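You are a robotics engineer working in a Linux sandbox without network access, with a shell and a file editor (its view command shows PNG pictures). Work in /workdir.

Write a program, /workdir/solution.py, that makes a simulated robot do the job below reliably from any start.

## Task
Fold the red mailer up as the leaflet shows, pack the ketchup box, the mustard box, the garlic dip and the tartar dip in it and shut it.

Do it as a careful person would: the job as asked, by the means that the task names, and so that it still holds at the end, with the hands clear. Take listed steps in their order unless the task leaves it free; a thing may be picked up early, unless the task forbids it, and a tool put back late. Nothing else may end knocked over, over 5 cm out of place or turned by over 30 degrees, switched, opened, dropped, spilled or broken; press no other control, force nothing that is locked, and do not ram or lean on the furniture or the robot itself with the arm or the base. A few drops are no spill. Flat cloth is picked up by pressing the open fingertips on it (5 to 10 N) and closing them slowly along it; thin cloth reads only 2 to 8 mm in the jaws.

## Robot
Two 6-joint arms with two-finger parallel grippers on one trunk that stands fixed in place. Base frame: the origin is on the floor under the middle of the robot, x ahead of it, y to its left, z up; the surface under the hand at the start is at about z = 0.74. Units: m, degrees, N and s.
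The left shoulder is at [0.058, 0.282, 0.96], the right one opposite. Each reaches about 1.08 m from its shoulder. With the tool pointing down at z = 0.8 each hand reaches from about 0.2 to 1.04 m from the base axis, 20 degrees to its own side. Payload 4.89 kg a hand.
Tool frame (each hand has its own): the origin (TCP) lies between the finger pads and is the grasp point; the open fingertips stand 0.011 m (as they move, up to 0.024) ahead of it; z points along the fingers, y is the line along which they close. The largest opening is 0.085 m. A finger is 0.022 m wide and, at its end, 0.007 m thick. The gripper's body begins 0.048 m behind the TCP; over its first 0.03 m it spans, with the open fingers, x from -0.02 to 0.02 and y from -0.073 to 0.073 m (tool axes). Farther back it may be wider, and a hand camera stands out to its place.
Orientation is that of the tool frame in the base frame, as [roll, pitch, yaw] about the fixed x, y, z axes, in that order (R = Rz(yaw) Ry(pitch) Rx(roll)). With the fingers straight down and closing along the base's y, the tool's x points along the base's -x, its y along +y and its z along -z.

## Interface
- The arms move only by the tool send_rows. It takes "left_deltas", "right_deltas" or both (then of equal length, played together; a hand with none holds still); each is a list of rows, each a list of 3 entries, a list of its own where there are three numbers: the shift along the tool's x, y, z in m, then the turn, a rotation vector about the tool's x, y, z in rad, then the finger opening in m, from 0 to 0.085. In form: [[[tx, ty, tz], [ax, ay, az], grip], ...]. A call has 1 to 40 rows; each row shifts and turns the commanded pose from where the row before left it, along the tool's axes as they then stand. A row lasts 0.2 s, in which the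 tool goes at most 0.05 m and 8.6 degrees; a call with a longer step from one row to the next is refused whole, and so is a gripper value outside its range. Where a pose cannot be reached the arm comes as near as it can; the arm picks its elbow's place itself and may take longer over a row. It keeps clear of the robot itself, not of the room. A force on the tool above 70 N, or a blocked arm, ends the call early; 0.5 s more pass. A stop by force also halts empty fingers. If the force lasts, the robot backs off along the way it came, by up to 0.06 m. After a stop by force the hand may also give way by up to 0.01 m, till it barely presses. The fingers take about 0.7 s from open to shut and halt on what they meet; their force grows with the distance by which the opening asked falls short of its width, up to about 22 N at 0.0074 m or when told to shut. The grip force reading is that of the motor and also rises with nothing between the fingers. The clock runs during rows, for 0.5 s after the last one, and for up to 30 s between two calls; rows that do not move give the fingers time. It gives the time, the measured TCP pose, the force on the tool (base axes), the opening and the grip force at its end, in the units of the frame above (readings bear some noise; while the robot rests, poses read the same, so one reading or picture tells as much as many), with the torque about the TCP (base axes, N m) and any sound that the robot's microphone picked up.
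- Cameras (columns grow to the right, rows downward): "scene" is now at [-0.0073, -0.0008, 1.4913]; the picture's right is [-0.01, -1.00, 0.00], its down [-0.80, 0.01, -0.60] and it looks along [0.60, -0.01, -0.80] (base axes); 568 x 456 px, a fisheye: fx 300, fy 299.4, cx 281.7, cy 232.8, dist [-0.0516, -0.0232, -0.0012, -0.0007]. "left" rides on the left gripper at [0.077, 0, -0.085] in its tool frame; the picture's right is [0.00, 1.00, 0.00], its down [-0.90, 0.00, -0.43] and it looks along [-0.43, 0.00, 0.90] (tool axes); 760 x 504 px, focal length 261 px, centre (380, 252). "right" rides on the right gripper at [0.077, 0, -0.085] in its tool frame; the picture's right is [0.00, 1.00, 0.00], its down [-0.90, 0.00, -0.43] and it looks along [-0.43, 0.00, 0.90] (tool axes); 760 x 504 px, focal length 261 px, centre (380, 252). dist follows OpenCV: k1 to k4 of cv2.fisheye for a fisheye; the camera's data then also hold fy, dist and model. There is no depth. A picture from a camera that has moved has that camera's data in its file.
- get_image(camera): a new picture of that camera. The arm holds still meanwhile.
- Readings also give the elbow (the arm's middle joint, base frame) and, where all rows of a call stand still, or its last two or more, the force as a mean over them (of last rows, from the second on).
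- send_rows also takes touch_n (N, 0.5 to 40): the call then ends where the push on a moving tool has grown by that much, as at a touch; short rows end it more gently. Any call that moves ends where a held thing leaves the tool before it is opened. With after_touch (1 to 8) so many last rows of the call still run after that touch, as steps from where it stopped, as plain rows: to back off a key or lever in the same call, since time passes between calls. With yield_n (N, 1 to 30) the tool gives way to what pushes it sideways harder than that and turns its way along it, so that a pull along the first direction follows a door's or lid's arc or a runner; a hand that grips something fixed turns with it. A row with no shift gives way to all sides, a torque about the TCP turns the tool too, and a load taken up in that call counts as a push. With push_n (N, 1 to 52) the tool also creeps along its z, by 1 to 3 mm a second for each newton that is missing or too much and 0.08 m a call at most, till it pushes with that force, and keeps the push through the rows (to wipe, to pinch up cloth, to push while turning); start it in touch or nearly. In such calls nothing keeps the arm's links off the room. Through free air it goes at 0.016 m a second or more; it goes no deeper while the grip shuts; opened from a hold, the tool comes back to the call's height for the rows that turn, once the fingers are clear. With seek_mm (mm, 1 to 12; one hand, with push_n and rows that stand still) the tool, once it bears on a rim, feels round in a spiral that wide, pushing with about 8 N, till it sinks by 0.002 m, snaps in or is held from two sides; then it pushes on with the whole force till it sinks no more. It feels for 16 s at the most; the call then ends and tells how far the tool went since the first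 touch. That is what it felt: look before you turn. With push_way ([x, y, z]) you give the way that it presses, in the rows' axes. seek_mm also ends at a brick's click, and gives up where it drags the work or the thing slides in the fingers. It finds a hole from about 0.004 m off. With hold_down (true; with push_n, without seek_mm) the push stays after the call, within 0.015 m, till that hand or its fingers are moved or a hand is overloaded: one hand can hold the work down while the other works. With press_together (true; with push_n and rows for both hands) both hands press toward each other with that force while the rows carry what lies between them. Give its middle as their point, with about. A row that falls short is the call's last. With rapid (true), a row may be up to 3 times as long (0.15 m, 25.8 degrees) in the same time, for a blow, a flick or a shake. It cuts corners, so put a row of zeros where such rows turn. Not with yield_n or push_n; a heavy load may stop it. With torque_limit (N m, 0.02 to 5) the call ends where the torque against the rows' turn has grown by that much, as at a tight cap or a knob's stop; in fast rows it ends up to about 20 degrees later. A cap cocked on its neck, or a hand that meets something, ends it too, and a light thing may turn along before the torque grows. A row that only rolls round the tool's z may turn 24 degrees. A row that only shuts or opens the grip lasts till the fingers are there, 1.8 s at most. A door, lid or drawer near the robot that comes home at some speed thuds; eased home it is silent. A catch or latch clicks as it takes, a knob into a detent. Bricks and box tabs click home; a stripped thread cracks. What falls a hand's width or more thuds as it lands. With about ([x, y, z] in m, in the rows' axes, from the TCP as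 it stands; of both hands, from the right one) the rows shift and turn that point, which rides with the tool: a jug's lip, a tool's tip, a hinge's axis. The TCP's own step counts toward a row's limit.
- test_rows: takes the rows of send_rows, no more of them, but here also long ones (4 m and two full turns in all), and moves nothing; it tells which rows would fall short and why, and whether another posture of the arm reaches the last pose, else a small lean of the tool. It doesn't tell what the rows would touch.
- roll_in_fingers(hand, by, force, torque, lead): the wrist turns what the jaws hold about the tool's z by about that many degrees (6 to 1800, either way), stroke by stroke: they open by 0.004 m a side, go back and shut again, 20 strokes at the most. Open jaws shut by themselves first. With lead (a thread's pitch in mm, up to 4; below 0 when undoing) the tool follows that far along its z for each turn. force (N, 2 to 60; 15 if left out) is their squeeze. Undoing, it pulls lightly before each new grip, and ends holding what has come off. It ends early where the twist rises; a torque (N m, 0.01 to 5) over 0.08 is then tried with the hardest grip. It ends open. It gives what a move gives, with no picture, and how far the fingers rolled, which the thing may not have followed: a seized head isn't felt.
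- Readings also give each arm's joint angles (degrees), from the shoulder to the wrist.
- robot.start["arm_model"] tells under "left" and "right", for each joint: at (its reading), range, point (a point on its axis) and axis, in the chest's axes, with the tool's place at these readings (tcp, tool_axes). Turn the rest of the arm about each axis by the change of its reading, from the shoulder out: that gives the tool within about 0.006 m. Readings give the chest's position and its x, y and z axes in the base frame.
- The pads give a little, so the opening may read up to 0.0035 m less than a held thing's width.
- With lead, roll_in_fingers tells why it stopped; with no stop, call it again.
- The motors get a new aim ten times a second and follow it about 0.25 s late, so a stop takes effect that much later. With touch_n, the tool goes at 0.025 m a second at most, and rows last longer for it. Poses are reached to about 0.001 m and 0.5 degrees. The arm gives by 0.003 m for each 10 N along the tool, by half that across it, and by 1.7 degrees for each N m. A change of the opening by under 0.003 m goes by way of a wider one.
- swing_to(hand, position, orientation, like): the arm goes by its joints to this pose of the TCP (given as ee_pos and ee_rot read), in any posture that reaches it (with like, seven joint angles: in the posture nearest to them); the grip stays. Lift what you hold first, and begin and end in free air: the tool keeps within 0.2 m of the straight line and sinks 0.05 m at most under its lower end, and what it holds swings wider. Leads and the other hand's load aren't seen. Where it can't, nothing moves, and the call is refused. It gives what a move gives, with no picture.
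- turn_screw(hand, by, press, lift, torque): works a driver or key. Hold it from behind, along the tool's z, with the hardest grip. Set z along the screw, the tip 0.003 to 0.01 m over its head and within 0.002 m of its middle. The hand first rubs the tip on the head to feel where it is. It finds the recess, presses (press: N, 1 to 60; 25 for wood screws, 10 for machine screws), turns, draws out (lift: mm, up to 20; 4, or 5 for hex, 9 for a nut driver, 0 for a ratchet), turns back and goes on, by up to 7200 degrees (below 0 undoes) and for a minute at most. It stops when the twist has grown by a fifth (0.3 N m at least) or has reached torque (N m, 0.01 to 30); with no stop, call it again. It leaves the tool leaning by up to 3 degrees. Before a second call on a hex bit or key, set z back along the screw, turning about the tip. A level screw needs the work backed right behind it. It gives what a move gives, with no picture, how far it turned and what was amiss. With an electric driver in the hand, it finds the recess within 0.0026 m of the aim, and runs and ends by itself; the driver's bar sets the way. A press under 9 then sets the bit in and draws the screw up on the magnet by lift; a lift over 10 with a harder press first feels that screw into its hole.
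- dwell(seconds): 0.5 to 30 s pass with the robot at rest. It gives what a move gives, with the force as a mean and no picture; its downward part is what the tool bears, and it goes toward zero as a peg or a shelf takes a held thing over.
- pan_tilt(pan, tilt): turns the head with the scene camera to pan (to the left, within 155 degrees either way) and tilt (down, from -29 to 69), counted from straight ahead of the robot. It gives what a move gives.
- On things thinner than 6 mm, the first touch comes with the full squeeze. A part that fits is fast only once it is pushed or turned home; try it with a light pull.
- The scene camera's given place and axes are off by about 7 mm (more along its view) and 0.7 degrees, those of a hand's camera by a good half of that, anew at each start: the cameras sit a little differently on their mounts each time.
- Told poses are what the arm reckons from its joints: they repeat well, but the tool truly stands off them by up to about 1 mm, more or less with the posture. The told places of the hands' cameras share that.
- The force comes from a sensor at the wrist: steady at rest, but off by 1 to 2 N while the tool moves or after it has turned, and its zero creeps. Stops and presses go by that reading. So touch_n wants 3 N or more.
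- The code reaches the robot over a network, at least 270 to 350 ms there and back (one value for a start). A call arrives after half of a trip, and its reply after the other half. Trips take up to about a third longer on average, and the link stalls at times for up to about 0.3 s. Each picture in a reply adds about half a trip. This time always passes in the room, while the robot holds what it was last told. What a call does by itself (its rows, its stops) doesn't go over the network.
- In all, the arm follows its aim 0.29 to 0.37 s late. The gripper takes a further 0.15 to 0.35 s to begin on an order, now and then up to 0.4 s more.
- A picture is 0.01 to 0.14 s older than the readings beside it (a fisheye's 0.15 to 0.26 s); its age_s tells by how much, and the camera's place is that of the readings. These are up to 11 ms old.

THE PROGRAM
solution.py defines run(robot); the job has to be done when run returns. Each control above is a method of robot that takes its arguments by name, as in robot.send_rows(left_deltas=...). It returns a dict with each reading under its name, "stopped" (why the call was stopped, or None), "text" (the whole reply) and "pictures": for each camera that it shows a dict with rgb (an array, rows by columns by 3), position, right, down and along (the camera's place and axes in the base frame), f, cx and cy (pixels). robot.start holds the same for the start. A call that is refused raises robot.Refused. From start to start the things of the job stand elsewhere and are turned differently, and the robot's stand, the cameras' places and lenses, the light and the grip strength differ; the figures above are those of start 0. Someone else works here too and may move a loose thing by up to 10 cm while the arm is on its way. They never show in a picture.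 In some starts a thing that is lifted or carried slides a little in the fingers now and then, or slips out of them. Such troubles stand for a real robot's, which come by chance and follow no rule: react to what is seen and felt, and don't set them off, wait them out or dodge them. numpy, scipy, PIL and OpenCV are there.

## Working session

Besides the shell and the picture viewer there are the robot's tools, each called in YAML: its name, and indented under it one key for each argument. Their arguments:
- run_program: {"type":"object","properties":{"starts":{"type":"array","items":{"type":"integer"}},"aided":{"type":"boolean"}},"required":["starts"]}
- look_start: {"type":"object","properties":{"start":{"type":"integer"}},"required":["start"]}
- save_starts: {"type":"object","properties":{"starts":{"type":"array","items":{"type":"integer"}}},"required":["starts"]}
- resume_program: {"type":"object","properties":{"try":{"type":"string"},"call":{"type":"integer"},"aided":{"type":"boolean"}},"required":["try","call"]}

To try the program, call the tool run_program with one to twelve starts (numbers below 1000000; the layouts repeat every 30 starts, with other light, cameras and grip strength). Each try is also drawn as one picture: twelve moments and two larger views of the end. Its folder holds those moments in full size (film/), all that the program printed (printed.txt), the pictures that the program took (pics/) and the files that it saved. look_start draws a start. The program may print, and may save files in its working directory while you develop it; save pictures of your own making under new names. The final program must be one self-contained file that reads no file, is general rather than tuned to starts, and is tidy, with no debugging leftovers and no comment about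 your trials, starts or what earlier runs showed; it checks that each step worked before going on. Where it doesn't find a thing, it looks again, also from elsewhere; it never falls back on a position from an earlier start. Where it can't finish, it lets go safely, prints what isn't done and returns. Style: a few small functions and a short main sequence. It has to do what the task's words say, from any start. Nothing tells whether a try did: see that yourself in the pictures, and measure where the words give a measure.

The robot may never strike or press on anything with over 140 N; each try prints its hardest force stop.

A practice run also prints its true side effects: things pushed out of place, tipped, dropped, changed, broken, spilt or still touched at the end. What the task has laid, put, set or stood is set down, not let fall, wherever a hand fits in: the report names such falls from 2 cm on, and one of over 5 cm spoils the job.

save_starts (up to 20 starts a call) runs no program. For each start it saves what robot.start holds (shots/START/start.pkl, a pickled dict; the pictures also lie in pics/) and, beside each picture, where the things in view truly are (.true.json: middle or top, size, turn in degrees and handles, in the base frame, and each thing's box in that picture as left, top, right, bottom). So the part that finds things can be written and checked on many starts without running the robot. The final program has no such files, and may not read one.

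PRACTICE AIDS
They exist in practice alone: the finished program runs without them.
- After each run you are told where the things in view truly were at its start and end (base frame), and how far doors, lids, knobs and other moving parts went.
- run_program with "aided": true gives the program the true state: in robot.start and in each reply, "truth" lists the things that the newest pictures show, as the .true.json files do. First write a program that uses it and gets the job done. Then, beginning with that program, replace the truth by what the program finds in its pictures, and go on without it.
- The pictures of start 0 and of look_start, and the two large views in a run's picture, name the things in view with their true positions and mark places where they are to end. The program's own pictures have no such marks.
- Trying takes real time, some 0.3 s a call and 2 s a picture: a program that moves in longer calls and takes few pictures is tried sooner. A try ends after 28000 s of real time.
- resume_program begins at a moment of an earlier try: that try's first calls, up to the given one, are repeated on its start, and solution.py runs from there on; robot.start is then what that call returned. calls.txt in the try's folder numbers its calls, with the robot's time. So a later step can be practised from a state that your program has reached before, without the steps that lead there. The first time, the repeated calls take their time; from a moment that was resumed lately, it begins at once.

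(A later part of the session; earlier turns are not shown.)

```bash
cd /workdir && cat src/c_rig.py
```

```text
# ---------------------------------------------------------------- moving

@dataclass
class Tip:
    """A hand's pose: the point between its fingertips, its axes, its opening and whether it squeezes."""
    p: np.ndarray
    R: np.ndarray
    w: float = 0
    squeeze: bool = False

    def __add__(self, shift):
        return replace(self, p=np.add(self.p, shift))

    def back(self, by):
        return self + self.R[:, 2] * -by

    def lead(self):
        """How far the fingertips stand ahead of the TCP."""
        return np.sqrt(57.5 ** 2 - (self.w / 2 - 5.7) ** 2) - 33.5


def rotation_between(a, b):
    return Rotation.from_matrix(a.R.T @ b.R).as_rotvec()


def blend(a, b, t):
    return Tip(a.p + (b.p - a.p) * t, a.R @ cv2.Rodrigues(rotation_between(a, b) * t)[0], a.w + (b.w - a.w) * t, b.squeeze)


def row(a, b):
    opening = 0.0 if b.squeeze else float(np.clip(b.w, 0, 85)) / 1000
    return [(a.R.T @ (b.p - a.p) / 1000).tolist(), rotation_between(a, b).tolist(), opening]


class Rig:
    """The robot, with what it knows of the mailer. aim holds the commanded TCP poses in the base frame."""

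    def __init__(self, robot):
        self.robot, self.reply, self.mounts, self.clicks = robot, robot.start, {}, 0
        self.mailer = {'x': 0, 'y': 0, 'z': TABLE + 3, 'yaw': 0, **dict.fromkeys(CREASES, 0)}
        self.aim = {h: self.tcp(h) for h in HANDS}

    def learn(self, state):
        self.mailer = {k: state[k] for k in self.mailer}
        self.mounts.update({k: value for k, value in state.items() if k not in self.mailer})

    def frame(self):
        return turn(UP, self.mailer['yaw']), np.array([self.mailer['x'], self.mailer['y'], TABLE])

    def to_base(self, tip):
        R, origin = self.frame()
        return replace(tip, p=origin + R @ tip.p, R=R @ tip.R).back(tip.lead())

    def to_mailer(self, tcp):
        R, origin = self.frame()
        return replace(tcp, p=R.T @ (tcp.p - origin), R=R.T @ tcp.R).back(-tcp.lead())

    def tcp(self, h):
        R = Rotation.from_euler('xyz', self.reply[f'{h}_ee_rot'], degrees=True).as_matrix()
        return Tip(np.array(self.reply[f'{h}_ee_pos']) * 1000, R, min(self.reply[f'{h}_width'] * 1000, 85))

    def at(self, h):
        return self.to_mailer(self.aim[h])

    def measured(self, h):
        return self.to_mailer(self.tcp(h))

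    def force(self, h):
        return self.frame()[0].T @ self.reply[f'{h}_contact_force']

    def view(self, camera):
        return View(camera, self.robot.get_image(camera=camera)['pictures'][camera], self.mounts)

    def move(self, paths, speed=200, spin=40, touch=None):
        """Takes each hand through its poses, all in step. Tells whether a touch of that force ended it."""
        paths = {h: [path] if isinstance(path, Tip) else path for h, path in paths.items()}
        last, poses = self.aim, []
        for i in range(max(map(len, paths.values()))):
            goal = {h: self.to_base(path[min(i, len(path) - 1)]) for h, path in paths.items()}
            seconds = max(max(np.linalg.norm(goal[h].p - last[h].p) / speed, abs(goal[h].w - last[h].w) / 100,
                              np.degrees(np.linalg.norm(rotation_between(last[h], goal[h]))) / spin) for h in goal)
            n = int(seconds / 0.2 - 1e-6) + 1
            poses += [{h: blend(last[h], goal[h], (k + 1) / n) for h in goal} for k in range(n)]
            last = goal
        return self.send(poses, **({'touch_n': touch} if touch else {}))

    def send(self, poses, **options):
        for _ in range(20):
            part = [self.aim] + poses[:40]
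            rows = {f'{h}_deltas': [row(a[h], b[h]) for a, b in zip(part, part[1:])] for h in poses[0]}
            try:
                self.reply = self.robot.send_rows(**rows, **options)
            except self.robot.Refused as refusal:
                raise Failed(refusal) from None
            self.clicks += self.reply['text'].count('click')
            stop = self.reply['stopped'] or ('out of reach' in self.reply['text'] and 'out of reach')
            if stop:
                self.aim = {h: replace(self.tcp(h), w=a.w, squeeze=a.squeeze) for h, a in {**self.aim, **part[-1]}.items()}
                if 'as was asked' in stop:
                    return True
                # Card that slides off a pushing finger also counts as a held thing leaving.
                if 'held thing left' not in stop or any(a.squeeze for a in self.aim.values()):
                    raise Failed(stop)
                poses = poses[int(re.search(r'row (\d+)', stop + ' row 1')[1]) - 1:]
            else:
                self.aim, poses = {**self.aim, **part[-1]}, poses[40:]
            if not poses:
                return False
        raise Failed('the move keeps stopping')

    def grip(self, hands, w, squeeze=False):
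        """Sets the opening with the arms at rest. A squeeze has to find something to hold."""
        self.send([{h: replace(self.aim[h], w=w, squeeze=squeeze) for h in hands}])
        for h in hands if squeeze else ():
            if not self.holds(h):
                raise Failed('the grip missed')
            self.aim[h].w = self.tcp(h).w

    def holds(self, h):
        return self.aim[h].squeeze and self.tcp(h).w > self.aim[h].w / 3


# ---------------------------------------------------------------- keeping track of the mailer

DOWN = axes(-UP, -U)
POSE_SLACK = {'x': 10, 'y': 10, 'yaw': 3}


def mount_slack(cameras):
    return {(c, i): size * (2 if c == 'scene' else 1) for c in cameras for i, size in enumerate((4, 4, 5, 0.4, 0.4, 0.4))}


def sweep(views, state, before, expected):
    """Each crease's likeliest angle between what it was and what is expected. One that hardly shows stays as expected."""
    def merit(trial):
        return overlap(MAILER, views, trial) - 5 * sum(abs(trial[k] - a) for k, a in expected.items())

    for moving in [list(expected)] + [[k] for k in expected]:
        state = max(({**state, **{k: before[k] + t * (expected[k] - before[k]) for k in moving}}
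                     for t in np.linspace(0, 1.1, 12)), key=merit)
    return state


def read_mailer(views, before, expected):
    """The mailer's state in these views, after a step that should have brought some creases to the expected angles."""
    slack = {**POSE_SLACK, **{k: 2 if k in expected else 0.4 for k in CREASES if before[k] or k in expected}}

    def settle(guess):
        return fit(MAILER, views, sweep(views, fit(MAILER, views, guess, slack, (30, 24, 18, 14, 10, 7)), before, expected), slack)

    fits = [settle({**before, **expected})]
    if agreement(MAILER, views, fits[0]) < 0.7:
        fits += [settle(search(MAILER, views, guess, 130, guess['yaw'] + np.arange(-40, 41, 5)))
                 for guess in (before, {**before, **expected})]
    return max(fits, key=lambda s: agreement(MAILER, views, s))


def look(rig, expected=None):
    """Raises both hands beside the mailer and measures its place and its creases."""
    for height, spread in ((200, 170), (290, 150)):
        corners = np.vstack([c for c, _ in MAILER.place({**rig.mailer, **(expected or {}), 'x': 0, 'y': 0, 'yaw': 0})])
        middle = (corners[:, 0].min() + corners[:, 0].max()) / 2
        rig.move({h: Tip(U * max(middle - 55, -40) + OUT[h] * spread + UP * height, DOWN, rig.aim[h].w) for h in HANDS})
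        views = [rig.view(h) for h in HANDS]
        state = read_mailer(views, rig.mailer, expected or {})
        if agreement(MAILER, views, state) > 0.6:
            rig.mailer = state
            return views
    raise Failed('the mailer cannot be made out')


def confirm(rig, h):
    """A last glance from a hand that is about to touch: the mailer has to be where it was."""
    view = rig.view(h)
    state = fit(MAILER, [view], rig.mailer, POSE_SLACK, (14, 7, 4))
    if agreement(MAILER, [view], state) < 0.45 or max(abs(state[k] - rig.mailer[k]) for k in POSE_SLACK) > 5:
        raise Failed('the mailer has been moved')
    return view


def survey(rig):
    """Finds the flat blank anywhere on the table, and gives the views of all three cameras."""
    rig.mailer.update(x=0, y=0, yaw=0)
    for x, y, pan in ((480, 100, 12), (560, 220, 30), (420, -50, -10)):
        rig.move({h: [rig.at(h) + UP * max(0, 300 - rig.at(h).p[2]), Tip(OUT[h] * 230 + (x, y, 300), DOWN, 85)] for h in HANDS})
        rig.robot.pan_tilt(pan=pan, tilt=55)
        views = [rig.view(c) for c in ('scene', *HANDS)]
        state = search(MAILER, views[:1], {**rig.mailer, 'x': 550, 'y': y}, 400, np.arange(0, 360, 6))
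        state = fit(MAILER, views[:1], state, {'x': 30, 'y': 30, 'yaw': 10})
        state = fit(MAILER, views, state, {**POSE_SLACK, **mount_slack(v.name for v in views)}, (20, 14, 10, 7, 5, 3))
        if agreement(MAILER, views, state) > 0.7:
            rig.learn(state)
            return views
    raise Failed('the flat mailer is not in sight')


def calibrate(rig):
    """Learns how the cameras sit, from views of the flat blank with the wrists turned three ways."""
    views = []
    for camera in (-V, V, -U):
        rig.move({h: [Tip(U * 30 + OUT[h] * 150 + UP * 200, R, 85) for R in (DOWN, axes(-UP, camera))] for h in HANDS})
        views += [rig.view(h) for h in HANDS]
    views.append(rig.view('scene'))
    state = fit(MAILER, views, rig.mailer, {**POSE_SLACK, **mount_slack(v.name for v in views)}, (20, 14, 10, 7, 5, 3, 2, 2))
    if agreement(MAILER, views, state) < 0.85:
        raise Failed('the views of the blank disagree')
    rig.learn(state)


# ---------------------------------------------------------------- laying the blank out

BALANCE = U * 70
CELL = 5
GROUND = np.stack(np.meshgrid(np.arange(0, 1200, CELL), np.arange(-700, 900, CELL), TABLE, indexing='ij'), -1)[:, :, 0]


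def table_room(views, blank):
    """For each cell of GROUND, how far the bare table, or the blank on it, reaches to every side."""
    bare = np.zeros(GROUND.shape[:2], np.uint8)
    front = 0
    for view in views:
        pixels = view.project(GROUND)
        card = cv2.dilate(sample(view.silhouette(MAILER, blank), pixels, 0), np.ones((3, 3)))
        bare |= card | (sample(view.colour['wood'], pixels, -1) > 0)
        # The floor may have the table's colour, but the table's front edge shows as a step all across.
        light = np.log(np.dstack([sample(c, pixels, np.nan) for c in cv2.split(np.float32(view.camera['rgb']) + 6)]))
        light[cv2.dilate(card, np.ones((7, 7))) > 0] = np.nan
        stepped = (abs(light[2:] - light[:-2]).max(-1) > 0.2).sum(1) * CELL > 400
        front = max([front, *np.flatnonzero(stepped & (GROUND[1:-1, 0, 0] < blank['x'])) + 1])
    bare[:front + 1] = 0
    bare = cv2.medianBlur(bare, 5)
    return CELL * (cv2.distanceTransform(bare, cv2.DIST_L2, 3) - cv2.distanceTransform(1 - bare, cv2.DIST_L2, 3))


def work_place(views, blank):
    """Where the blank, lid away from the robot, has bare table all round it and on its way there."""
    room = table_room(views, blank)
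    rim = MAILER.rim({**blank, 'x': 0, 'y': 0, 'yaw': 0}, 25)[0] - BALANCE
    start = np.array([blank['x'], blank['y'], 0]) + turn(UP, blank['yaw']) @ BALANCE

    def crowding(points, margin):
        return np.max(margin - map_coordinates(room, ((points - GROUND[0, 0])[:, :2] / CELL).T, order=1), initial=0)

    def cost(place):
        way = np.vstack([start + t * (place + BALANCE - start) + rim @ turn(UP, blank['yaw'] * (1 - t)).T
                         for t in np.linspace(0.2, 1, 9)])
        fingers = place + np.array([(-160, -22, 0), (385, 0, 0), (0, 280, 0), (0, -280, 0), (130, -260, 0)])
        return crowding(way[way[:, 0] > place[0] - 100], 25) + 2 * crowding(fingers, 30) + np.linalg.norm(place - (440, 240, 0)) / 10

    return min((np.array([x, y, 0]) for x in range(440, 571, 10) for y in range(150, 361, 10)), key=cost)


def slide_blank(rig, goal, yaw):
    """Cages the blank between shut fingertips in two opposite inside corners and slides its BALANCE to the goal."""
    frame, origin = rig.frame()
    shift, by = frame.T @ (goal - origin) * (1, 1, 0) - BALANCE, wrap(yaw - rig.mailer['yaw'])
    corner = max((U * u + V * v for u in (82.5, -82.5) for v in (181, -181)), key=lambda c: turn(UP, yaw - by / 2) @ c @ (1, 6, 0))
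    apart = {h: turn(UP, by / 2) @ unit(corner) * OUT[h][1] for h in HANDS}
    cage = {h: Tip(corner * OUT[h][1] + UP * 2.2, leaning(apart[h], -10, apart[h])) for h in HANDS}
    wide = {h: np.sign(corner) * OUT[h][1] * 9 for h in HANDS}
    rig.move({h: [cage[h] + wide[h] + UP * z for z in (120, 14)] for h in HANDS})
    confirm(rig, 'scene')
    rig.move({h: [cage[h] + wide[h], cage[h]] for h in HANDS}, speed=25)
    rig.move({h: [replace(cage[h], p=BALANCE + shift * t + turn(UP, by * t) @ (cage[h].p - BALANCE))
                  for t in np.linspace(0, 1, 16)] for h in HANDS}, speed=50)
    rig.move({h: [rig.at(h) + turn(UP, by) @ wide[h] + UP * z for z in (4, 120)] for h in HANDS})
    x, y, _ = goal - turn(UP, yaw) @ BALANCE
    rig.mailer.update(x=x, y=y, yaw=yaw)
    rig.mailer = fit(MAILER, [rig.view('scene')], rig.mailer, POSE_SLACK)


def lay_out(rig):
    """Brings the flat blank to its work place."""
    views = survey(rig)
    place, yaw = work_place(views, rig.mailer), rig.mailer['yaw']
    frame, origin = rig.frame()
    start = origin + frame @ BALANCE
    for t in np.linspace(0, 1, int(abs(yaw) / 56) + 2)[1:]:
        slide_blank(rig, start + t * (place + BALANCE - start), yaw * (1 - t))
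    calibrate(rig)
    if np.hypot(rig.mailer['x'] - place[0], rig.mailer['y'] - place[1]) > 20 or abs(rig.mailer['yaw']) > 8:
        raise Failed('the blank did not follow the fingers')
```

```bash
cd /workdir && cat src/d_fold.py src/e_pack.py
```

```text
# ---------------------------------------------------------------- folding the walls

def hold(rig, h, tip, force=36):
    """Pins the card at that pose with shut fingers; the arm is a spring of about 3 N a mm."""
    rig.move({h: [tip + UP * 100, tip + UP * 14]})
    confirm(rig, OTHER[h])
    rig.move({h: tip + UP * (-force / 3)}, speed=25)


def let_go(rig, *hands):
    rig.move({h: rig.at(h) + UP * max(30, 115 - rig.at(h).p[2]) for h in hands})


def on_face(point, normal, R):
    """Shut fingers whose side lies against a panel at that point."""
    return Tip(point + normal * (1.5 + abs(normal @ R[:, :2]) @ (11, 4.4)), R)


def raised(out, a):
    return out * cos(a) + UP * sin(a)


def lift_edge(rig, h, hinge, out, length, camera, bite, to=90):
    """Presses a fingertip on the cut edge of a flat panel and takes it up by friction."""
    R = leaning(out, -1, camera)

    def at(r, z):
        return Tip(hinge + out * (r + 11) + UP * (z + 0.2), R)

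    rig.move({h: [at(length + 7, 100), at(length + 6, 12)]})
    rig.move({h: at(length + 6, 5)}, speed=25)
    idle = rig.force(h)
    rig.move({h: at(length + 6, -2.5)}, speed=25)
    z, r = rig.measured(h).p[2] - 0.8, length - bite / 3.2
    for _ in range(4):
        rig.move({h: at(r, z)}, speed=15)
        lacking = bite - (rig.force(h) - idle) @ out
        if lacking < 1.5 or r < length - 9:
            break
        r -= lacking / 2.8
    angles = np.r_[2, 5:30:5, 30:to + 1:10]
    radii = r - np.interp(angles, (10, 30, 60), (0, 1.2, 2))
    rig.move({h: [at(r * cos(a) + 1.5 * sin(a), 1.5 + r * sin(a) - 1.5 * cos(a)) for a, r in zip(angles, radii)]}, speed=50)
    rig.move({h: [at(10, length + 20), at(70, length + 20)]})


def overfold(rig, h, hinge, out, R, start, to):
    """Pushes a wall far past upright, so that it springs back to about upright."""
    def at(a):
        return on_face(hinge + UP * 1.5 + raised(out, a) * 55, raised(out, a - 90), R)

    rig.move({h: [at(a) for a in np.linspace(start, 130, 11)]}, speed=100)
    rig.move({h: [at(a) for a in np.linspace(140, to, 4)]}, speed=50)
    rig.move({h: [at(a) for a in np.linspace(to - 10, 65, 8)]}, speed=100)


def lift_flap(rig):
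    """Bends the tuck flap up, which lets a finger under the lid."""
    hold(rig, 'right', Tip(U * 160 + UP * 6.5, leaning(unit((-2, -1, 0)), 35, -V)), 30)
    lift_edge(rig, 'left', U * 264.9, U, 62.5, -U, bite=13, to=100)
    let_go(rig, *HANDS)


def fold_back(rig):
    """Hooks the lid up under its flap, then pushes the back wall over from behind."""
    def hook(a):
        r = np.interp(a, (3.5, 8, 12, 18, 25, 90), (227, 222, 216, 212, 210, 206))
        return Tip((77.5, 80, -8.5) + raised(U, a) * r, leaning(V, 50, -U))

    hold(rig, 'right', Tip(np.array([-30, -10, 6.5]), leaning(unit((-2, -1, 0)), 35, -V)), 28)
    if rig.mailer['back'] < 20:
        rig.move({'left': [hook(3.5) + (-60, 130, 130), hook(3.5) + (0, 35, 30)]})
        rig.move({'left': [hook(3.5) + V * 35] + [hook(a) for a in (3.5, 8, 12, 18, *range(25, 111, 5))]}, speed=100)
        rig.move({'left': [hook(110) + (0, 30, 30), hook(110) + (100, 130, 30)]})
    R = leaning(U, 5, V)
    rig.move({'left': [Tip(np.array(p), R) for p in ((280, 230, 100), (290, 50, 25))]})
    overfold(rig, 'left', U * 66.5 + V * 50, U, leaning(U, 40, V), 25, 168)
    rig.move({'left': [Tip(np.array(p), R) for p in ((250, 50, 100), (230, 230, 200))], 'right': rig.at('right') + (0, 0, 40)})


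def hold_for_front(rig):
    hold(rig, 'left', Tip(np.array([20, 20, 4.2]), leaning(V, 35, -U)), 38)


def lift_front(rig):
    hold_for_front(rig)
    lift_edge(rig, 'right', U * -66.5 - V * 22, -U, 69, -U, bite=13)
    let_go(rig, *HANDS)


def fold_front(rig):
    hold_for_front(rig)
    rig.move({'right': [Tip(np.array([-150, -60, z]), DOWN) for z in (110, 35)]})
    overfold(rig, 'right', U * -66.5 - V * 60, -U, leaning(-U, 10, -U), 40, 170)
    let_go(rig, *HANDS)


def hold_floor(rig, h):
    hold(rig, h, Tip(OUT[h] * 50 + UP * 4.9, leaning(OUT[h], 10, OUT[h])))


def fold_ears(rig, h):
    """Sweeps the two ears on a hand's side far in, so that they spring back to about square."""
    out = OUT[h]

    def at(end, a):
        R = turn(np.cross(end, UP), 15) @ leaning(out, np.interp(a, (50, 110), (50, 25)), -U)
        return on_face(end * 66.5 + out * 105 + UP * 15 + (out * cos(a) - end * sin(a)) * 43, end * cos(a) + out * sin(a), R)

    hold_floor(rig, OTHER[h])
    for name, end in (('front', -U), ('back', U)):
        if rig.mailer[f'{h} {name} ear'] < 65:
            first = Tip(end * 130 + out * 148 + UP * 15, at(end, 0).R)
            rig.move({h: [first + (out * 60 + UP * 80 - end * 130), first + (out * 60 + UP * 40), first + out * 40, first]
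                      + [at(end, a) for a in range(0, 91, 15)]}, speed=150)
            rig.move({h: [at(end, a) for a in range(105, 166, 15)]}, speed=100)
            rig.move({h: [at(end, a) for a in (145, 125, 100, 75)] + [at(end, 75) + (out * 30 + UP * 70)]})
    let_go(rig, *HANDS)


def lift_inner(rig, h):
    hold_floor(rig, OTHER[h])
    lift_edge(rig, h, OUT[h] * 184, OUT[h], 67, OUT[h], bite=10)
    let_go(rig, *HANDS)


def raise_outer(rig, h):
    """Grips the inner wall upright and carries the outer wall up by it."""
    out = OUT[h]

    def at(v, z, w):
        return Tip(out * v + UP * z, DOWN, w)

    hold_floor(rig, OTHER[h])
    rig.move({h: [at(212, 90, 70), at(212, 24, 70), at(190, 40, 60), at(184, 48, 20), at(184, 48, 0)]}, speed=150)
    rig.move({h: [at(108.3, 42, 0) + raised(out, a) * 75.7 for a in range(10, 81, 10)]}, speed=70)
    rig.grip([h], 20)
    rig.move({h: [at(160, 135, 65), at(200, 150, 65)]}, speed=80)
    let_go(rig, OTHER[h])


def steady_end_walls(rig, h):
    """Presses a side's two ears down between the jaws, which draws the front and back walls upright."""
    def at(z, w):
        return Tip(OUT[h] * 109 + UP * z, axes(-UP, OUT[h]), w)

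    rig.move({h: [at(130, 85), at(82, 85)]})
    confirm(rig, OTHER[h])
    rig.move({h: [at(75, 85), at(74, 75), at(70, 55), at(65, 40), at(61, 32), at(58, 32)]}, speed=10)


def roll_side(rig, h):
    """Creases the inner wall over the ears, forks both walls upright and presses the tabs into their slots."""
    out, other = OUT[h], OTHER[h]

    def thumb(v, z):
        return Tip(out * v + UP * z + raised(out, -25) * 5, leaning(out, 25, -U))

    def fork(v, z, lean, w):
        return Tip(out * v + UP * z - raised(out, -lean) * w / 2, leaning(out, lean, -U), w)

    def pinch(v, z, w):
        return Tip(U * 5 + out * v + UP * z, leaning(-U, 22, -U), w)

    if rig.mailer[f'{other} outer'] > 80:
        hold_floor(rig, other)
    else:
        steady_end_walls(rig, other)
    rig.move({h: [thumb(*p) for p in ((260, 110), (230, 50), (180, 58), (150, 78), (125, 86), (108, 88))]}, speed=150)
    rig.move({h: [thumb(*p) for p in ((103, 87), (99, 84.5), (95, 80.5), (92, 75), (90.5, 67))]}, speed=25)
    rig.move({h: [thumb(92, 80), thumb(110, 100), thumb(200, 110)]}, speed=150)
    rig.move({h: [fork(*p, 45, 60) for p in ((250, 80), (230, 38), (190, 38), (160, 46), (130, 52), (111.5, 55))]}, speed=100)
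    rig.move({h: [fork(111, 55, 20, 55), fork(110, 50, 0, 50), fork(110, 32, 0, 50)]}, speed=40, spin=30)
    rig.move({other: [rig.at(other) + UP * 120, rig.at(other) + (UP * 140 - out * 120)]}, speed=120)
    rig.move({h: [pinch(86, 30, 50), pinch(92, 22, 36), pinch(99, 20, 22), pinch(104, 20, 10)]}, speed=20, spin=20)
    rig.grip([h], 0)
    rig.grip([h], 6)
    clicks = rig.clicks
    for z in (8, 4, 1, -2, -4, -6, -8):
        rig.move({h: pinch(104, z, 6)}, speed=20)
        if rig.clicks >= clicks + 2:
            break
    rig.move({h: pinch(104, 13, 6)}, speed=30)
    w = 40 if rig.clicks > clicks else 65
    rig.grip([h], w)
    rig.move({h: pinch(104, 115, w)}, speed=80)


# ---------------------------------------------------------------- packing

def sauce(colour, height, length, width=None):
    outline = ([(u * length / 2, v * width / 2) for u, v in ((-1, -1), (-1, 1), (1, 1), (1, -1))] if width else
               [(length / 2 * cos(a), length / 2 * sin(a)) for a in range(0, 360, 18)])
    return Shape({'body': (None, None, outline)}, height, colour, stride=6)


# Each sauce: its shape, its width in the jaws, where it goes down into the mailer and where it is left.
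SAUCES = {'ketchup box': (sauce('red', 20, 75, 50), 50, (0, -33), (0, -33)),
          'mustard box': (sauce('yellow', 21, 110, 28), 28, (0, 22), (0, -23)),
          'garlic dip': (sauce('green', 16, 52), 51.5, (31, 34), (31, 34)),
          'tartar dip': (sauce('blue', 16, 52), 51.5, (-31, 34), (-31, 34))}
SAUCE_SLACK = {'x': 10, 'y': 10, 'z': 8, 'yaw': 8}
GRIP_DEPTH = 12.5


def blobs(view, shape):
    """Rough states of all the patches of a sauce's colour and size."""
    mask = np.uint8(sample(view.colour[shape.colour], view.project(GROUND + UP * 22), -1) > 0)
    area = cv2.contourArea(np.float32(shape.panels['body'][2]))
    for patch in cv2.findContours(cv2.dilate(mask, np.ones((2, 2))), cv2.RETR_EXTERNAL, cv2.CHAIN_APPROX_NONE)[0]:
        (x, y), (a, b), yaw = cv2.minAreaRect(np.float32(GROUND[patch[:, 0, 1], patch[:, 0, 0], :2]))
        if 0.6 < a * b / area < 2.5:
            yield {'x': x, 'y': y, 'z': TABLE + 26, 'yaw': yaw + 90 * (b > a)}


def find_sauce(rig, shape):
    """Looks for a sauce in pairs of views: beside the mailer, above it, then farther off."""
    for u, v in ((0, -470), (0, -120), (-90, -330), (130, -400), (40, -640)):
        views = []
        for side in (70, -70):
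            rig.move({'right': Tip(np.array([u, v + side, 280]), DOWN, 85)})
            views.append(rig.view('right'))
        found = [fit(shape, views, blob, SAUCE_SLACK, (8, 5, 3)) for view in views for blob in blobs(view, shape)]
        found = [s for s in found if agreement(shape, views, s) > 0.7 and 12 < s['z'] - TABLE < 55]
        if found:
            return max(found, key=lambda s: agreement(shape, views, s)), views
    raise Failed('it is not in sight')


def grasp_at(rig, item, w):
    """The grip on a sauce, across it and with the wrist leaning a little toward the robot."""
    frame, origin = rig.frame()
    camera = turn(UP, wrap(item['yaw'] - rig.mailer['yaw'], 180)) @ -U
    return Tip(frame.T @ ([item[k] for k in 'xyz'] - origin) - UP * GRIP_DEPTH, leaning(camera, 10, camera), w)


def lower(rig, tip):
    """Takes the right hand down to a pose, feeling its way, and gives how far above it the hand ended."""
    rig.move({'right': tip}, speed=25, touch=5)
    return rig.at('right').p[2] - tip.p[2]


def pick(rig, shape, width, item, views):
    if len(shape.panels['body'][2]) > 4:
        item['yaw'] = rig.mailer['yaw'] + min((0, 30, -30, 60, -60, 85), key=lambda a: clutter(views[0], item, rig.mailer['yaw'] + a))
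    grasp = grasp_at(rig, item, width + 15)
    rig.move({'right': [grasp + UP * 200, grasp + UP * (32 if abs(grasp.p[1]) > 150 else 85)]})
    close = rig.view('right')
    item = fit(shape, [*views, close], item, SAUCE_SLACK, (8, 5, 3))
    if agreement(shape, [close], item, 5) < 0.45:
        raise Failed('it has been moved')
    grasp = grasp_at(rig, item, width + 15)
    rig.move({'right': grasp + UP * 24}, speed=60)
    short = lower(rig, grasp)
    if short > 7:
        raise Failed('something is in the way of the fingers')
    # A grip that reads too wide has caught the tray's rim as well, and is taken again higher up.
    for rise in (0, 3, 6, 8)[int(short > 0.1):]:
        rig.move({'right': grasp + UP * rise}, speed=25)
        rig.grip(['right'], width, squeeze=True)
        if rig.at('right').w < width + 1.5:
            return grasp.p - rig.at('right').p
        rig.grip(['right'], grasp.w)
    raise Failed('the jaws catch something else with it')


def clutter(view, item, yaw):
    """How much of other sauces shows where the fingers would go down beside a dip."""
    spots = [(u, side * v, 0) for u in (-14, 0, 14) for v in (36, 46) for side in (1, -1)]
    pixels = view.project([item[k] for k in 'xyz'] + np.array(spots) @ turn(UP, yaw).T)
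    centre = view.project(np.array([item['x'], item['y'] + 21, item['z']]))[None]
    return sum((sample(c, pixels, -1) > 0).sum() for k, c in view.colour.items() if k != 'wood' and sample(c, centre, -1) < 0)


def slippage(rig, shape, offset):
    """Where the grip point of the held sauce now is from the fingertips."""
    frame, origin = rig.frame()
    held = rig.at('right')
    x, y, z = origin + frame @ (held.p + offset + UP * GRIP_DEPTH)
    views = [rig.view('right')]
    item = fit(shape, views, {'x': x, 'y': y, 'z': z, 'yaw': rig.mailer['yaw']}, {'x': 8, 'y': 1, 'z': 4}, (24, 14, 7, 4))
    seen = (grasp_at(rig, item, 0).p - held.p) * (1, 0, 1)
    distinct = shape.colour != MAILER.colour and agreement(shape, views, item, 5) > 0.4
    return seen if distinct and np.linalg.norm(seen - offset) > 6 else offset


def set_down(rig, spot, slide=0):
    """Lowers the held sauce till it stands, slides it along V and lets it go."""
    rig.move({'right': [spot + UP * 82, spot + UP * 30]}, speed=80)
    if lower(rig, spot + UP * -5) > 32:
        raise Failed('something is under it')
    rig.move({'right': [rig.at('right') + UP * 1.5, rig.at('right') + (0, slide, 1.5)]}, speed=40)
    rig.grip(['right'], spot.w + 7)
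    rig.move({'right': [rig.at('right') + UP * z for z in (5, 20, 110)]}, speed=120)


def pack(rig, name):
    """Takes a sauce from wherever it lies to its place in the mailer."""
    shape, width, down, left = SAUCES[name]
    item, views = find_sauce(rig, shape)
    offset = pick(rig, shape, width, item, views)
    home = rig.at('right')
    spot = Tip(np.array([*down, 23.5 - GRIP_DEPTH]), leaning(-U, 10, -U), home.w, True)
    offset = spot.R @ home.R.T @ offset
    try:
        beside = replace(spot, p=np.array([0, -190, 62])) if home.p[1] < -190 else home + UP * 48
        rig.move({'right': [home + UP * 48, beside, beside + UP * 40, spot + UP * 92]}, speed=120)
        confirm(rig, 'left')
        set_down(rig, spot + -slippage(rig, shape, offset), left[1] - down[1])
    except Failed:
        if rig.holds('right'):
            rig.move({'right': [rig.at('right') + UP * 60, home + UP * 110]})
            set_down(rig, home)
        raise


def is_packed(rig, name):
    """Whether the sauce shows on the mailer's floor: by its colour, or by its label if it is red itself."""
    views, colour = look(rig), SAUCES[name][0].colour
    frame, origin = rig.frame()
    floor = origin + np.array([(u, v, 23) for u in range(-54, 58, 2) for v in range(-92, 93, 2)]) @ frame.T
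    maps = [-view.colour[colour] if colour == MAILER.colour else view.colour[colour] for view in views]
    return max(np.mean(sample(m, view.project(floor), -1) > 0) for view, m in zip(views, maps)) > 0.012
```

```bash
cd /workdir && cat src/f_shut.py src/g_main.py dev/dbg.py dev/t1.py sm.sh mk.sh
```

```text
# ---------------------------------------------------------------- shutting

def lid_hinge(mailer):
    return U * 66.5 + UP * 1.5 + raised(U, mailer['back']) * 68.8


def lid_gape(mailer):
    return 180 - mailer['back'] - mailer['lid']


def on_lid(rig, gape):
    point = lid_hinge(rig.mailer) + raised(-U, gape) * 112 + raised(-U, gape + 90) * 1.5
    return Tip(point + (11, -15, 0), leaning(-V, 10, -U))


def fold_wings(rig):
    """Both hands fold the wings and lead them into the box; the right one then presses the lid to keep them there."""
    m = rig.mailer
    away = U * max(605 - m['x'], 0)

    def at(h, gape, fold, w, squeeze=False):
        along = raised(-U, gape)
        across = OUT[h] * cos(fold) + raised(-U, gape - 90) * sin(fold)
        point = lid_hinge(m) + along * 88 + OUT[h] * 97 + across * 36
        return Tip(point, axes(-along * cos(25) - across * sin(25), across), w, squeeze)

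    gape = lid_gape(m)
    upright = min(gape, 90)
    first = {h: at(h, gape, m[f'{h} wing'], 60) for h in HANDS}
    rig.move({h: [Tip(OUT[h] * 230 + UP * 260, axes(-UP, OUT[h]), 60), first[h].back(120), first[h].back(60)] for h in HANDS})
    confirm(rig, 'scene')
    rig.move({h: [first[h], replace(first[h], w=15), replace(first[h], w=3)] for h in HANDS}, speed=60)
    rig.grip(HANDS, 3, squeeze=True)
    rig.move({h: [at(h, gape + (upright - gape) * t, 92 * t + m[f'{h} wing'] * (1 - t), 3, True) + UP * 3 * t
                  for t in np.linspace(0, 1, 10)] for h in HANDS}, spin=30)
    # The box slides away from the robot as the lid comes down, which leaves the wrists room.
    rig.move({h: [at(h, upright + (50 - upright) * t, 92, 3, True) + (UP * 3 + away * t)
                  for t in np.linspace(0, 1, 10)] for h in HANDS}, speed=60, spin=20)
    m['x'], m['y'], _ = rig.frame()[1] + rig.frame()[0] @ away
    for h in ('right', 'left'):
        rig.grip([h], 14)
        clear = rig.at(h).back(50)
        rig.move({h: clear}, speed=60)
        if h == 'right':
            rig.move({h: [clear + (-20, -80, 20), on_lid(rig, 52) + (-60, -165, 70), on_lid(rig, 52) + UP * 60, on_lid(rig, 58)]})
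            rig.move({h: on_lid(rig, 52)}, speed=30)
    rig.move({'left': [clear + (-12, 60, 15), Tip(np.array([-30, 230, 180]), leaning(-U, 20, V))]})
    rig.move({'right': [on_lid(rig, a) for a in np.linspace(48, 18, 9)]}, speed=40)
    rig.move({'right': [on_lid(rig, a) for a in np.linspace(24, 54, 6)] + [on_lid(rig, 54) + UP * 30]}, speed=50)


def shut_lid(rig):
    """Pushes the tuck flap in behind the front wall and presses the lid home."""
    def on_flap(gape, fold):
        point = lid_hinge(rig.mailer) + raised(-U, gape) * 129.6 + raised(-U, gape - fold) * 30 + (3, -10, 0)
        return on_face(point, raised(-U, gape - fold + 90), leaning(-U, 22, -V))

    gape, fold = lid_gape(rig.mailer), rig.mailer['flap']
    wall_top = Tip(np.array([0, 109, 73.5]), leaning(V, 25, -U))
    rig.move({'left': wall_top + (0, 50, 110)})
    hold(rig, 'left', wall_top, 38)
    rig.move({'right': [on_flap(gape + 3, fold) + UP * 50, on_flap(gape + 6, fold)]})
    rig.move({'right': [on_flap(gape + (32 - gape) * t, fold + (99 - fold) * t) for t in np.linspace(0, 1, 7)]}, speed=40)
    rig.move({'right': [on_flap(27, 99), on_flap(23, 98), on_flap(16, 94)]}, speed=40)
    off = rig.at('right') + (-20, 0, 5)
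    rig.move({'right': [off, off + UP * 60, on_lid(rig, 32)]})
    rig.move({'right': [on_lid(rig, a) for a in (20, 10, 4, 0, -3)]}, speed=30)
    rig.move({'right': on_lid(rig, 30)}, speed=50)
    let_go(rig, 'left')


# ---------------------------------------------------------------- the job

TRIES = 4


def recover(rig):
    """Opens whatever the fingers hold and takes both hands straight out."""
    for h in HANDS:
        w = rig.tcp(h).w
        with suppress(Failed):
            rig.grip([h], w + 12 if 1.5 < w < 70 else w)
        if rig.at(h).p[2] < 190:
            with suppress(Failed):
                rig.move({h: rig.at(h).back(50)}, speed=80)
            with suppress(Failed):
                let_go(rig, h)


def persist(rig, action, *args, worked=None):
    """Repeats an action till a look shows that it worked or, with no such check, till it runs through."""
    for _ in range(TRIES):
        trouble = None
        try:
            action(rig, *args)
        except Failed as failure:
            trouble = failure
            recover(rig)
        if worked() if worked else not trouble:
            return
    raise Failed(f"{' '.join([action.__name__, *args])}: {trouble or 'it does not stay'}")


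def fold(rig, action, *args, usual, least):
    """A folding step: the angles at which it usually leaves the creases, and the least that will do."""
    def worked():
        look(rig, usual)
        return all(rig.mailer[k] >= a for k, a in least.items())

    persist(rig, action, *args, worked=worked)


def both(name, angle):
    return {f'{h} {name}': angle for h in HANDS}


def fold_box(rig):
    persist(rig, lay_out)
    fold(rig, lift_flap, usual={'flap': 48}, least={'flap': 33})
    fold(rig, fold_back, usual={'back': 79, 'lid': -18, 'flap': 38, **both('back ear', -27)}, least={'back': 70})
    fold(rig, lift_front, usual={'front': 42}, least={'front': 28})
    fold(rig, fold_front, usual={'front': 85, **both('front ear', -35)}, least={'front': 75})
    for h, front, back in (('left', 83, 73), ('right', 78, 62)):
        ears = [f'{h} front ear', f'{h} back ear']
        fold(rig, fold_ears, h, usual={**dict.fromkeys(ears, 84), 'front': front, 'back': back}, least=dict.fromkeys(ears, 65))
    for h in HANDS:
        outer, top, inner = f'{h} outer', f'{h} top', f'{h} inner'
        fold(rig, lift_inner, h, usual={inner: 38}, least={inner: 25})
        fold(rig, raise_outer, h, usual={outer: 39, inner: 34}, least={outer: 27})
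        fold(rig, roll_side, h, usual={outer: 90, top: 81, inner: 99, 'front': 85, 'back': 84}, least={outer: 83})


def pack_sauces(rig):
    for name in SAUCES:
        persist(rig, pack, name, worked=lambda: is_packed(rig, name))


def shut_box(rig):
    fold(rig, fold_wings, usual={'lid': 56, 'back': 86, **both('wing', 88)}, least={'lid': 35, **both('wing', 75)})
    fold(rig, shut_lid, usual={'lid': 95, 'flap': 85}, least={'lid': 88, 'flap': 70})


def run(robot):
    rig = Rig(robot)
    to_do = {'folding the mailer up': fold_box, 'packing the sauces': pack_sauces, 'shutting the mailer': shut_box}
    try:
        for name, stage in list(to_do.items()):
            stage(rig)
            del to_do[name]
        print('The mailer is folded, packed and shut.')
    except Failed as failure:
        recover(rig)
        print(f"Not done: {', '.join(to_do)} ({failure}).")


# ================= dev only
import builtins,time as _time
def LOG(*a):
    with open('log.txt','a') as f: builtins.print(*a,file=f)
_T={}; _N=[0]; _told={}; _t0=_time.time()
_NAMES={'front':'front wall','back':'back wall','lid':'lid','flap':'tuck flap'}
for _h in HANDS: _NAMES.update({f'{_h} front ear':f'{_h} front ear',f'{_h} back ear':f'{_h} back ear',f'{_h} wing':f'{_h} lid wing',f'{_h} outer':f'{_h} outer wall',f'{_h} top':f'{_h} wall top',f'{_h} inner':f'{_h} inner wall'})
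def _ab(k): return ''.join(x[0] for x in _NAMES.get(k,k).split()).upper()
def _r(v,n=0): return str(np.round(v,n).tolist() if n else np.round(v).astype(int).tolist()).replace(' ','')
class _Spy:
    def __init__(s,r): s.r=r; s.start=r.start; s.Refused=r.Refused; s.note(r.start)
    def note(s,o):
        for t in o.get('truth',[]): _T[t['name'].replace('red mailer ','')]=t
    def __getattr__(s,k):
        def f(**kw):
            o=getattr(s.r,k)(**kw); _N[0]+=1; s.note(o); return o
        return f
def _diff(rig):
    out=[]
    for k,t in _T.items():
        if 'now' in t: k=_ab(k); v=round(t['now'])
        elif k=='red mailer' or 'box' in k or 'dip' in k:
            v=[round(c*1000) for c in t['centre']]+[round(t['yaw'])+90*(k=='red mailer'),round(t['tilt'])]; k='M' if k=='red mailer' else k[:3]
        else: continue
        if np.abs(np.array(v)-_told.get(k,0)).max()>1.5: out.append(f'{k}={_r(v)}'); _told[k]=v
    return ' '.join(sorted(out))
_send=Rig.send
def _send2(s,poses,**o):
    import sys
    f=sys._getframe(2); tag=f.f_code.co_name
    try: return _send(s,poses,**o)
    finally:
        t=f"#{_N[0]} {s.reply['time_s']:.0f}s {tag}"
        for h in HANDS:
            m=s.measured(h)
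            if h in poses[0]: t+=f" |{h[0]}{_r(m.p)} w{m.w:.0f} F{_r(s.force(h))}"
            elif np.linalg.norm(s.force(h))>7: t+=f" ({h[0]}{_r(s.force(h))})"
        extra=[l for l in s.reply['text'].split('\n') if l and not l.startswith(('time_s','left_','right_','chest','head','left joints','right joints','stops so far'))]
        LOG(t,*['TOUCH' if 'as was asked' in e else '!!'+e.split('; the comm')[0].split('(the read')[0].replace('approached as far as the arm can','')[:150] for e in extra],_diff(s))
Rig.send=_send2
def _err(st):
    if 'red mailer' not in _T: return ''
    m=_T['red mailer']; e=_r([st['x']-m['centre'][0]*1e3,st['y']-m['centre'][1]*1e3,wrap(st['yaw']-m['yaw']-90)],1)
    return 'err'+e+' '+' '.join(f"{_ab(k)}{st[k]-_T[n]['now']:+.0f}" for k,n in _NAMES.items() if n in _T and abs(st[k]-_T[n]['now'])>2.5)
def _spy(name,after):
    f=globals()[name]
    def g(rig,*a,**k):
        try: r=f(rig,*a,**k)
        except Failed as e: LOG(f'** #{_N[0]}',name,'FAILED',e); raise
        after(rig,r,*a); return r
    g.__name__=name; globals()[name]=g
def _state(rig): return _r([rig.mailer[k] for k in('x','y','yaw')],1)+' '+' '.join(f'{_ab(k)}{rig.mailer[k]:.0f}' for k in CREASES if rig.mailer[k])
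def _save(rig):
    with open('states.txt','a') as f: builtins.print(repr((_N[0],{k:float(v) for k,v in rig.mailer.items()},{k:float(v) for k,v in rig.mounts.items()},_T)),file=f)
def _looked(rig,views,*a): LOG(f'@@ #{_N[0]} real{_time.time()-_t0:.0f}',_state(rig),'ag%.2f'%agreement(MAILER,views,rig.mailer),_err(rig.mailer)); _save(rig)
_spy('look',_looked); _spy('survey',_looked)
_spy('calibrate',lambda rig,r:(LOG('@@ cal',_err(rig.mailer),_r(list(rig.mounts.values()),1)),_save(rig)))
def _conf(rig,v,*a):
    st=fit(MAILER,[v],rig.mailer,POSE_SLACK,(14,7,4)); LOG('   confirm ag%.2f'%agreement(MAILER,[v],st),_r([st[k]-rig.mailer[k] for k in POSE_SLACK],1))
_spy('confirm',_conf)
_init=Rig.__init__
Rig.__init__=lambda s,robot:_init(s,_Spy(robot))
def _item(rig,r,shape):
    it=r[0]; t=[_T.get(k) for k,v in SAUCES.items() if v[0] is shape][0]
    LOG('   found',_r([it[k] for k in('x','y','z','yaw')]),'ag%.2f'%agreement(shape,r[1],it),t and 'err'+_r([it['x']-t['centre'][0]*1e3,it['y']-t['centre'][1]*1e3,it['z']-t['foot_top_z'][1]*1e3,wrap(it['yaw']-t['yaw'],180)],1))
_spy('find_sauce',_item)
_spy('slippage',lambda rig,r,sh,o:LOG('   slippage',_r(o,1),'->',_r(r,1)))
_read=read_mailer
def read_mailer(views,state,expected):
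    import pickle
    pics=[(v.name,{**v.camera,'rgb':cv2.imencode('.png',np.asarray(v.camera['rgb']))[1]}) for v in views]
    with open(f'look{_N[0]:03d}.pkl','wb') as f: pickle.dump((pics,dict(views[0].mounts),dict(state),dict(expected),dict(_T)),f)
    return _read(views,state,expected)
_spy('pack',lambda *a:None)
_spy('is_packed',lambda rig,r,n:LOG('packed',r,n))
for _n in 'lay_out lift_flap fold_back lift_front fold_front fold_ears lift_inner raise_outer roll_side fold_wings shut_lid'.split(): _spy(_n,lambda *a:None)
TRIES=3
#!/bin/bash
# summary of a batch: sm.sh 058
cd /workdir; date +%T; for d in runs/$1_*; do echo "== $d looks $(grep -c '^@@ #' $d/log.txt) $(tail -1 $d/printed.txt | cut -c1-200)"; grep -e '!!' -e '^\*\*' -e 'packed F' $d/log.txt | grep -v -e 'heard: click, click' | cut -c1-230 | head -${2:-12}; done
#!/bin/bash
cd /workdir; cat src/*.py "$@" > solution.py; python3 -m py_compile solution.py; date +%T
```

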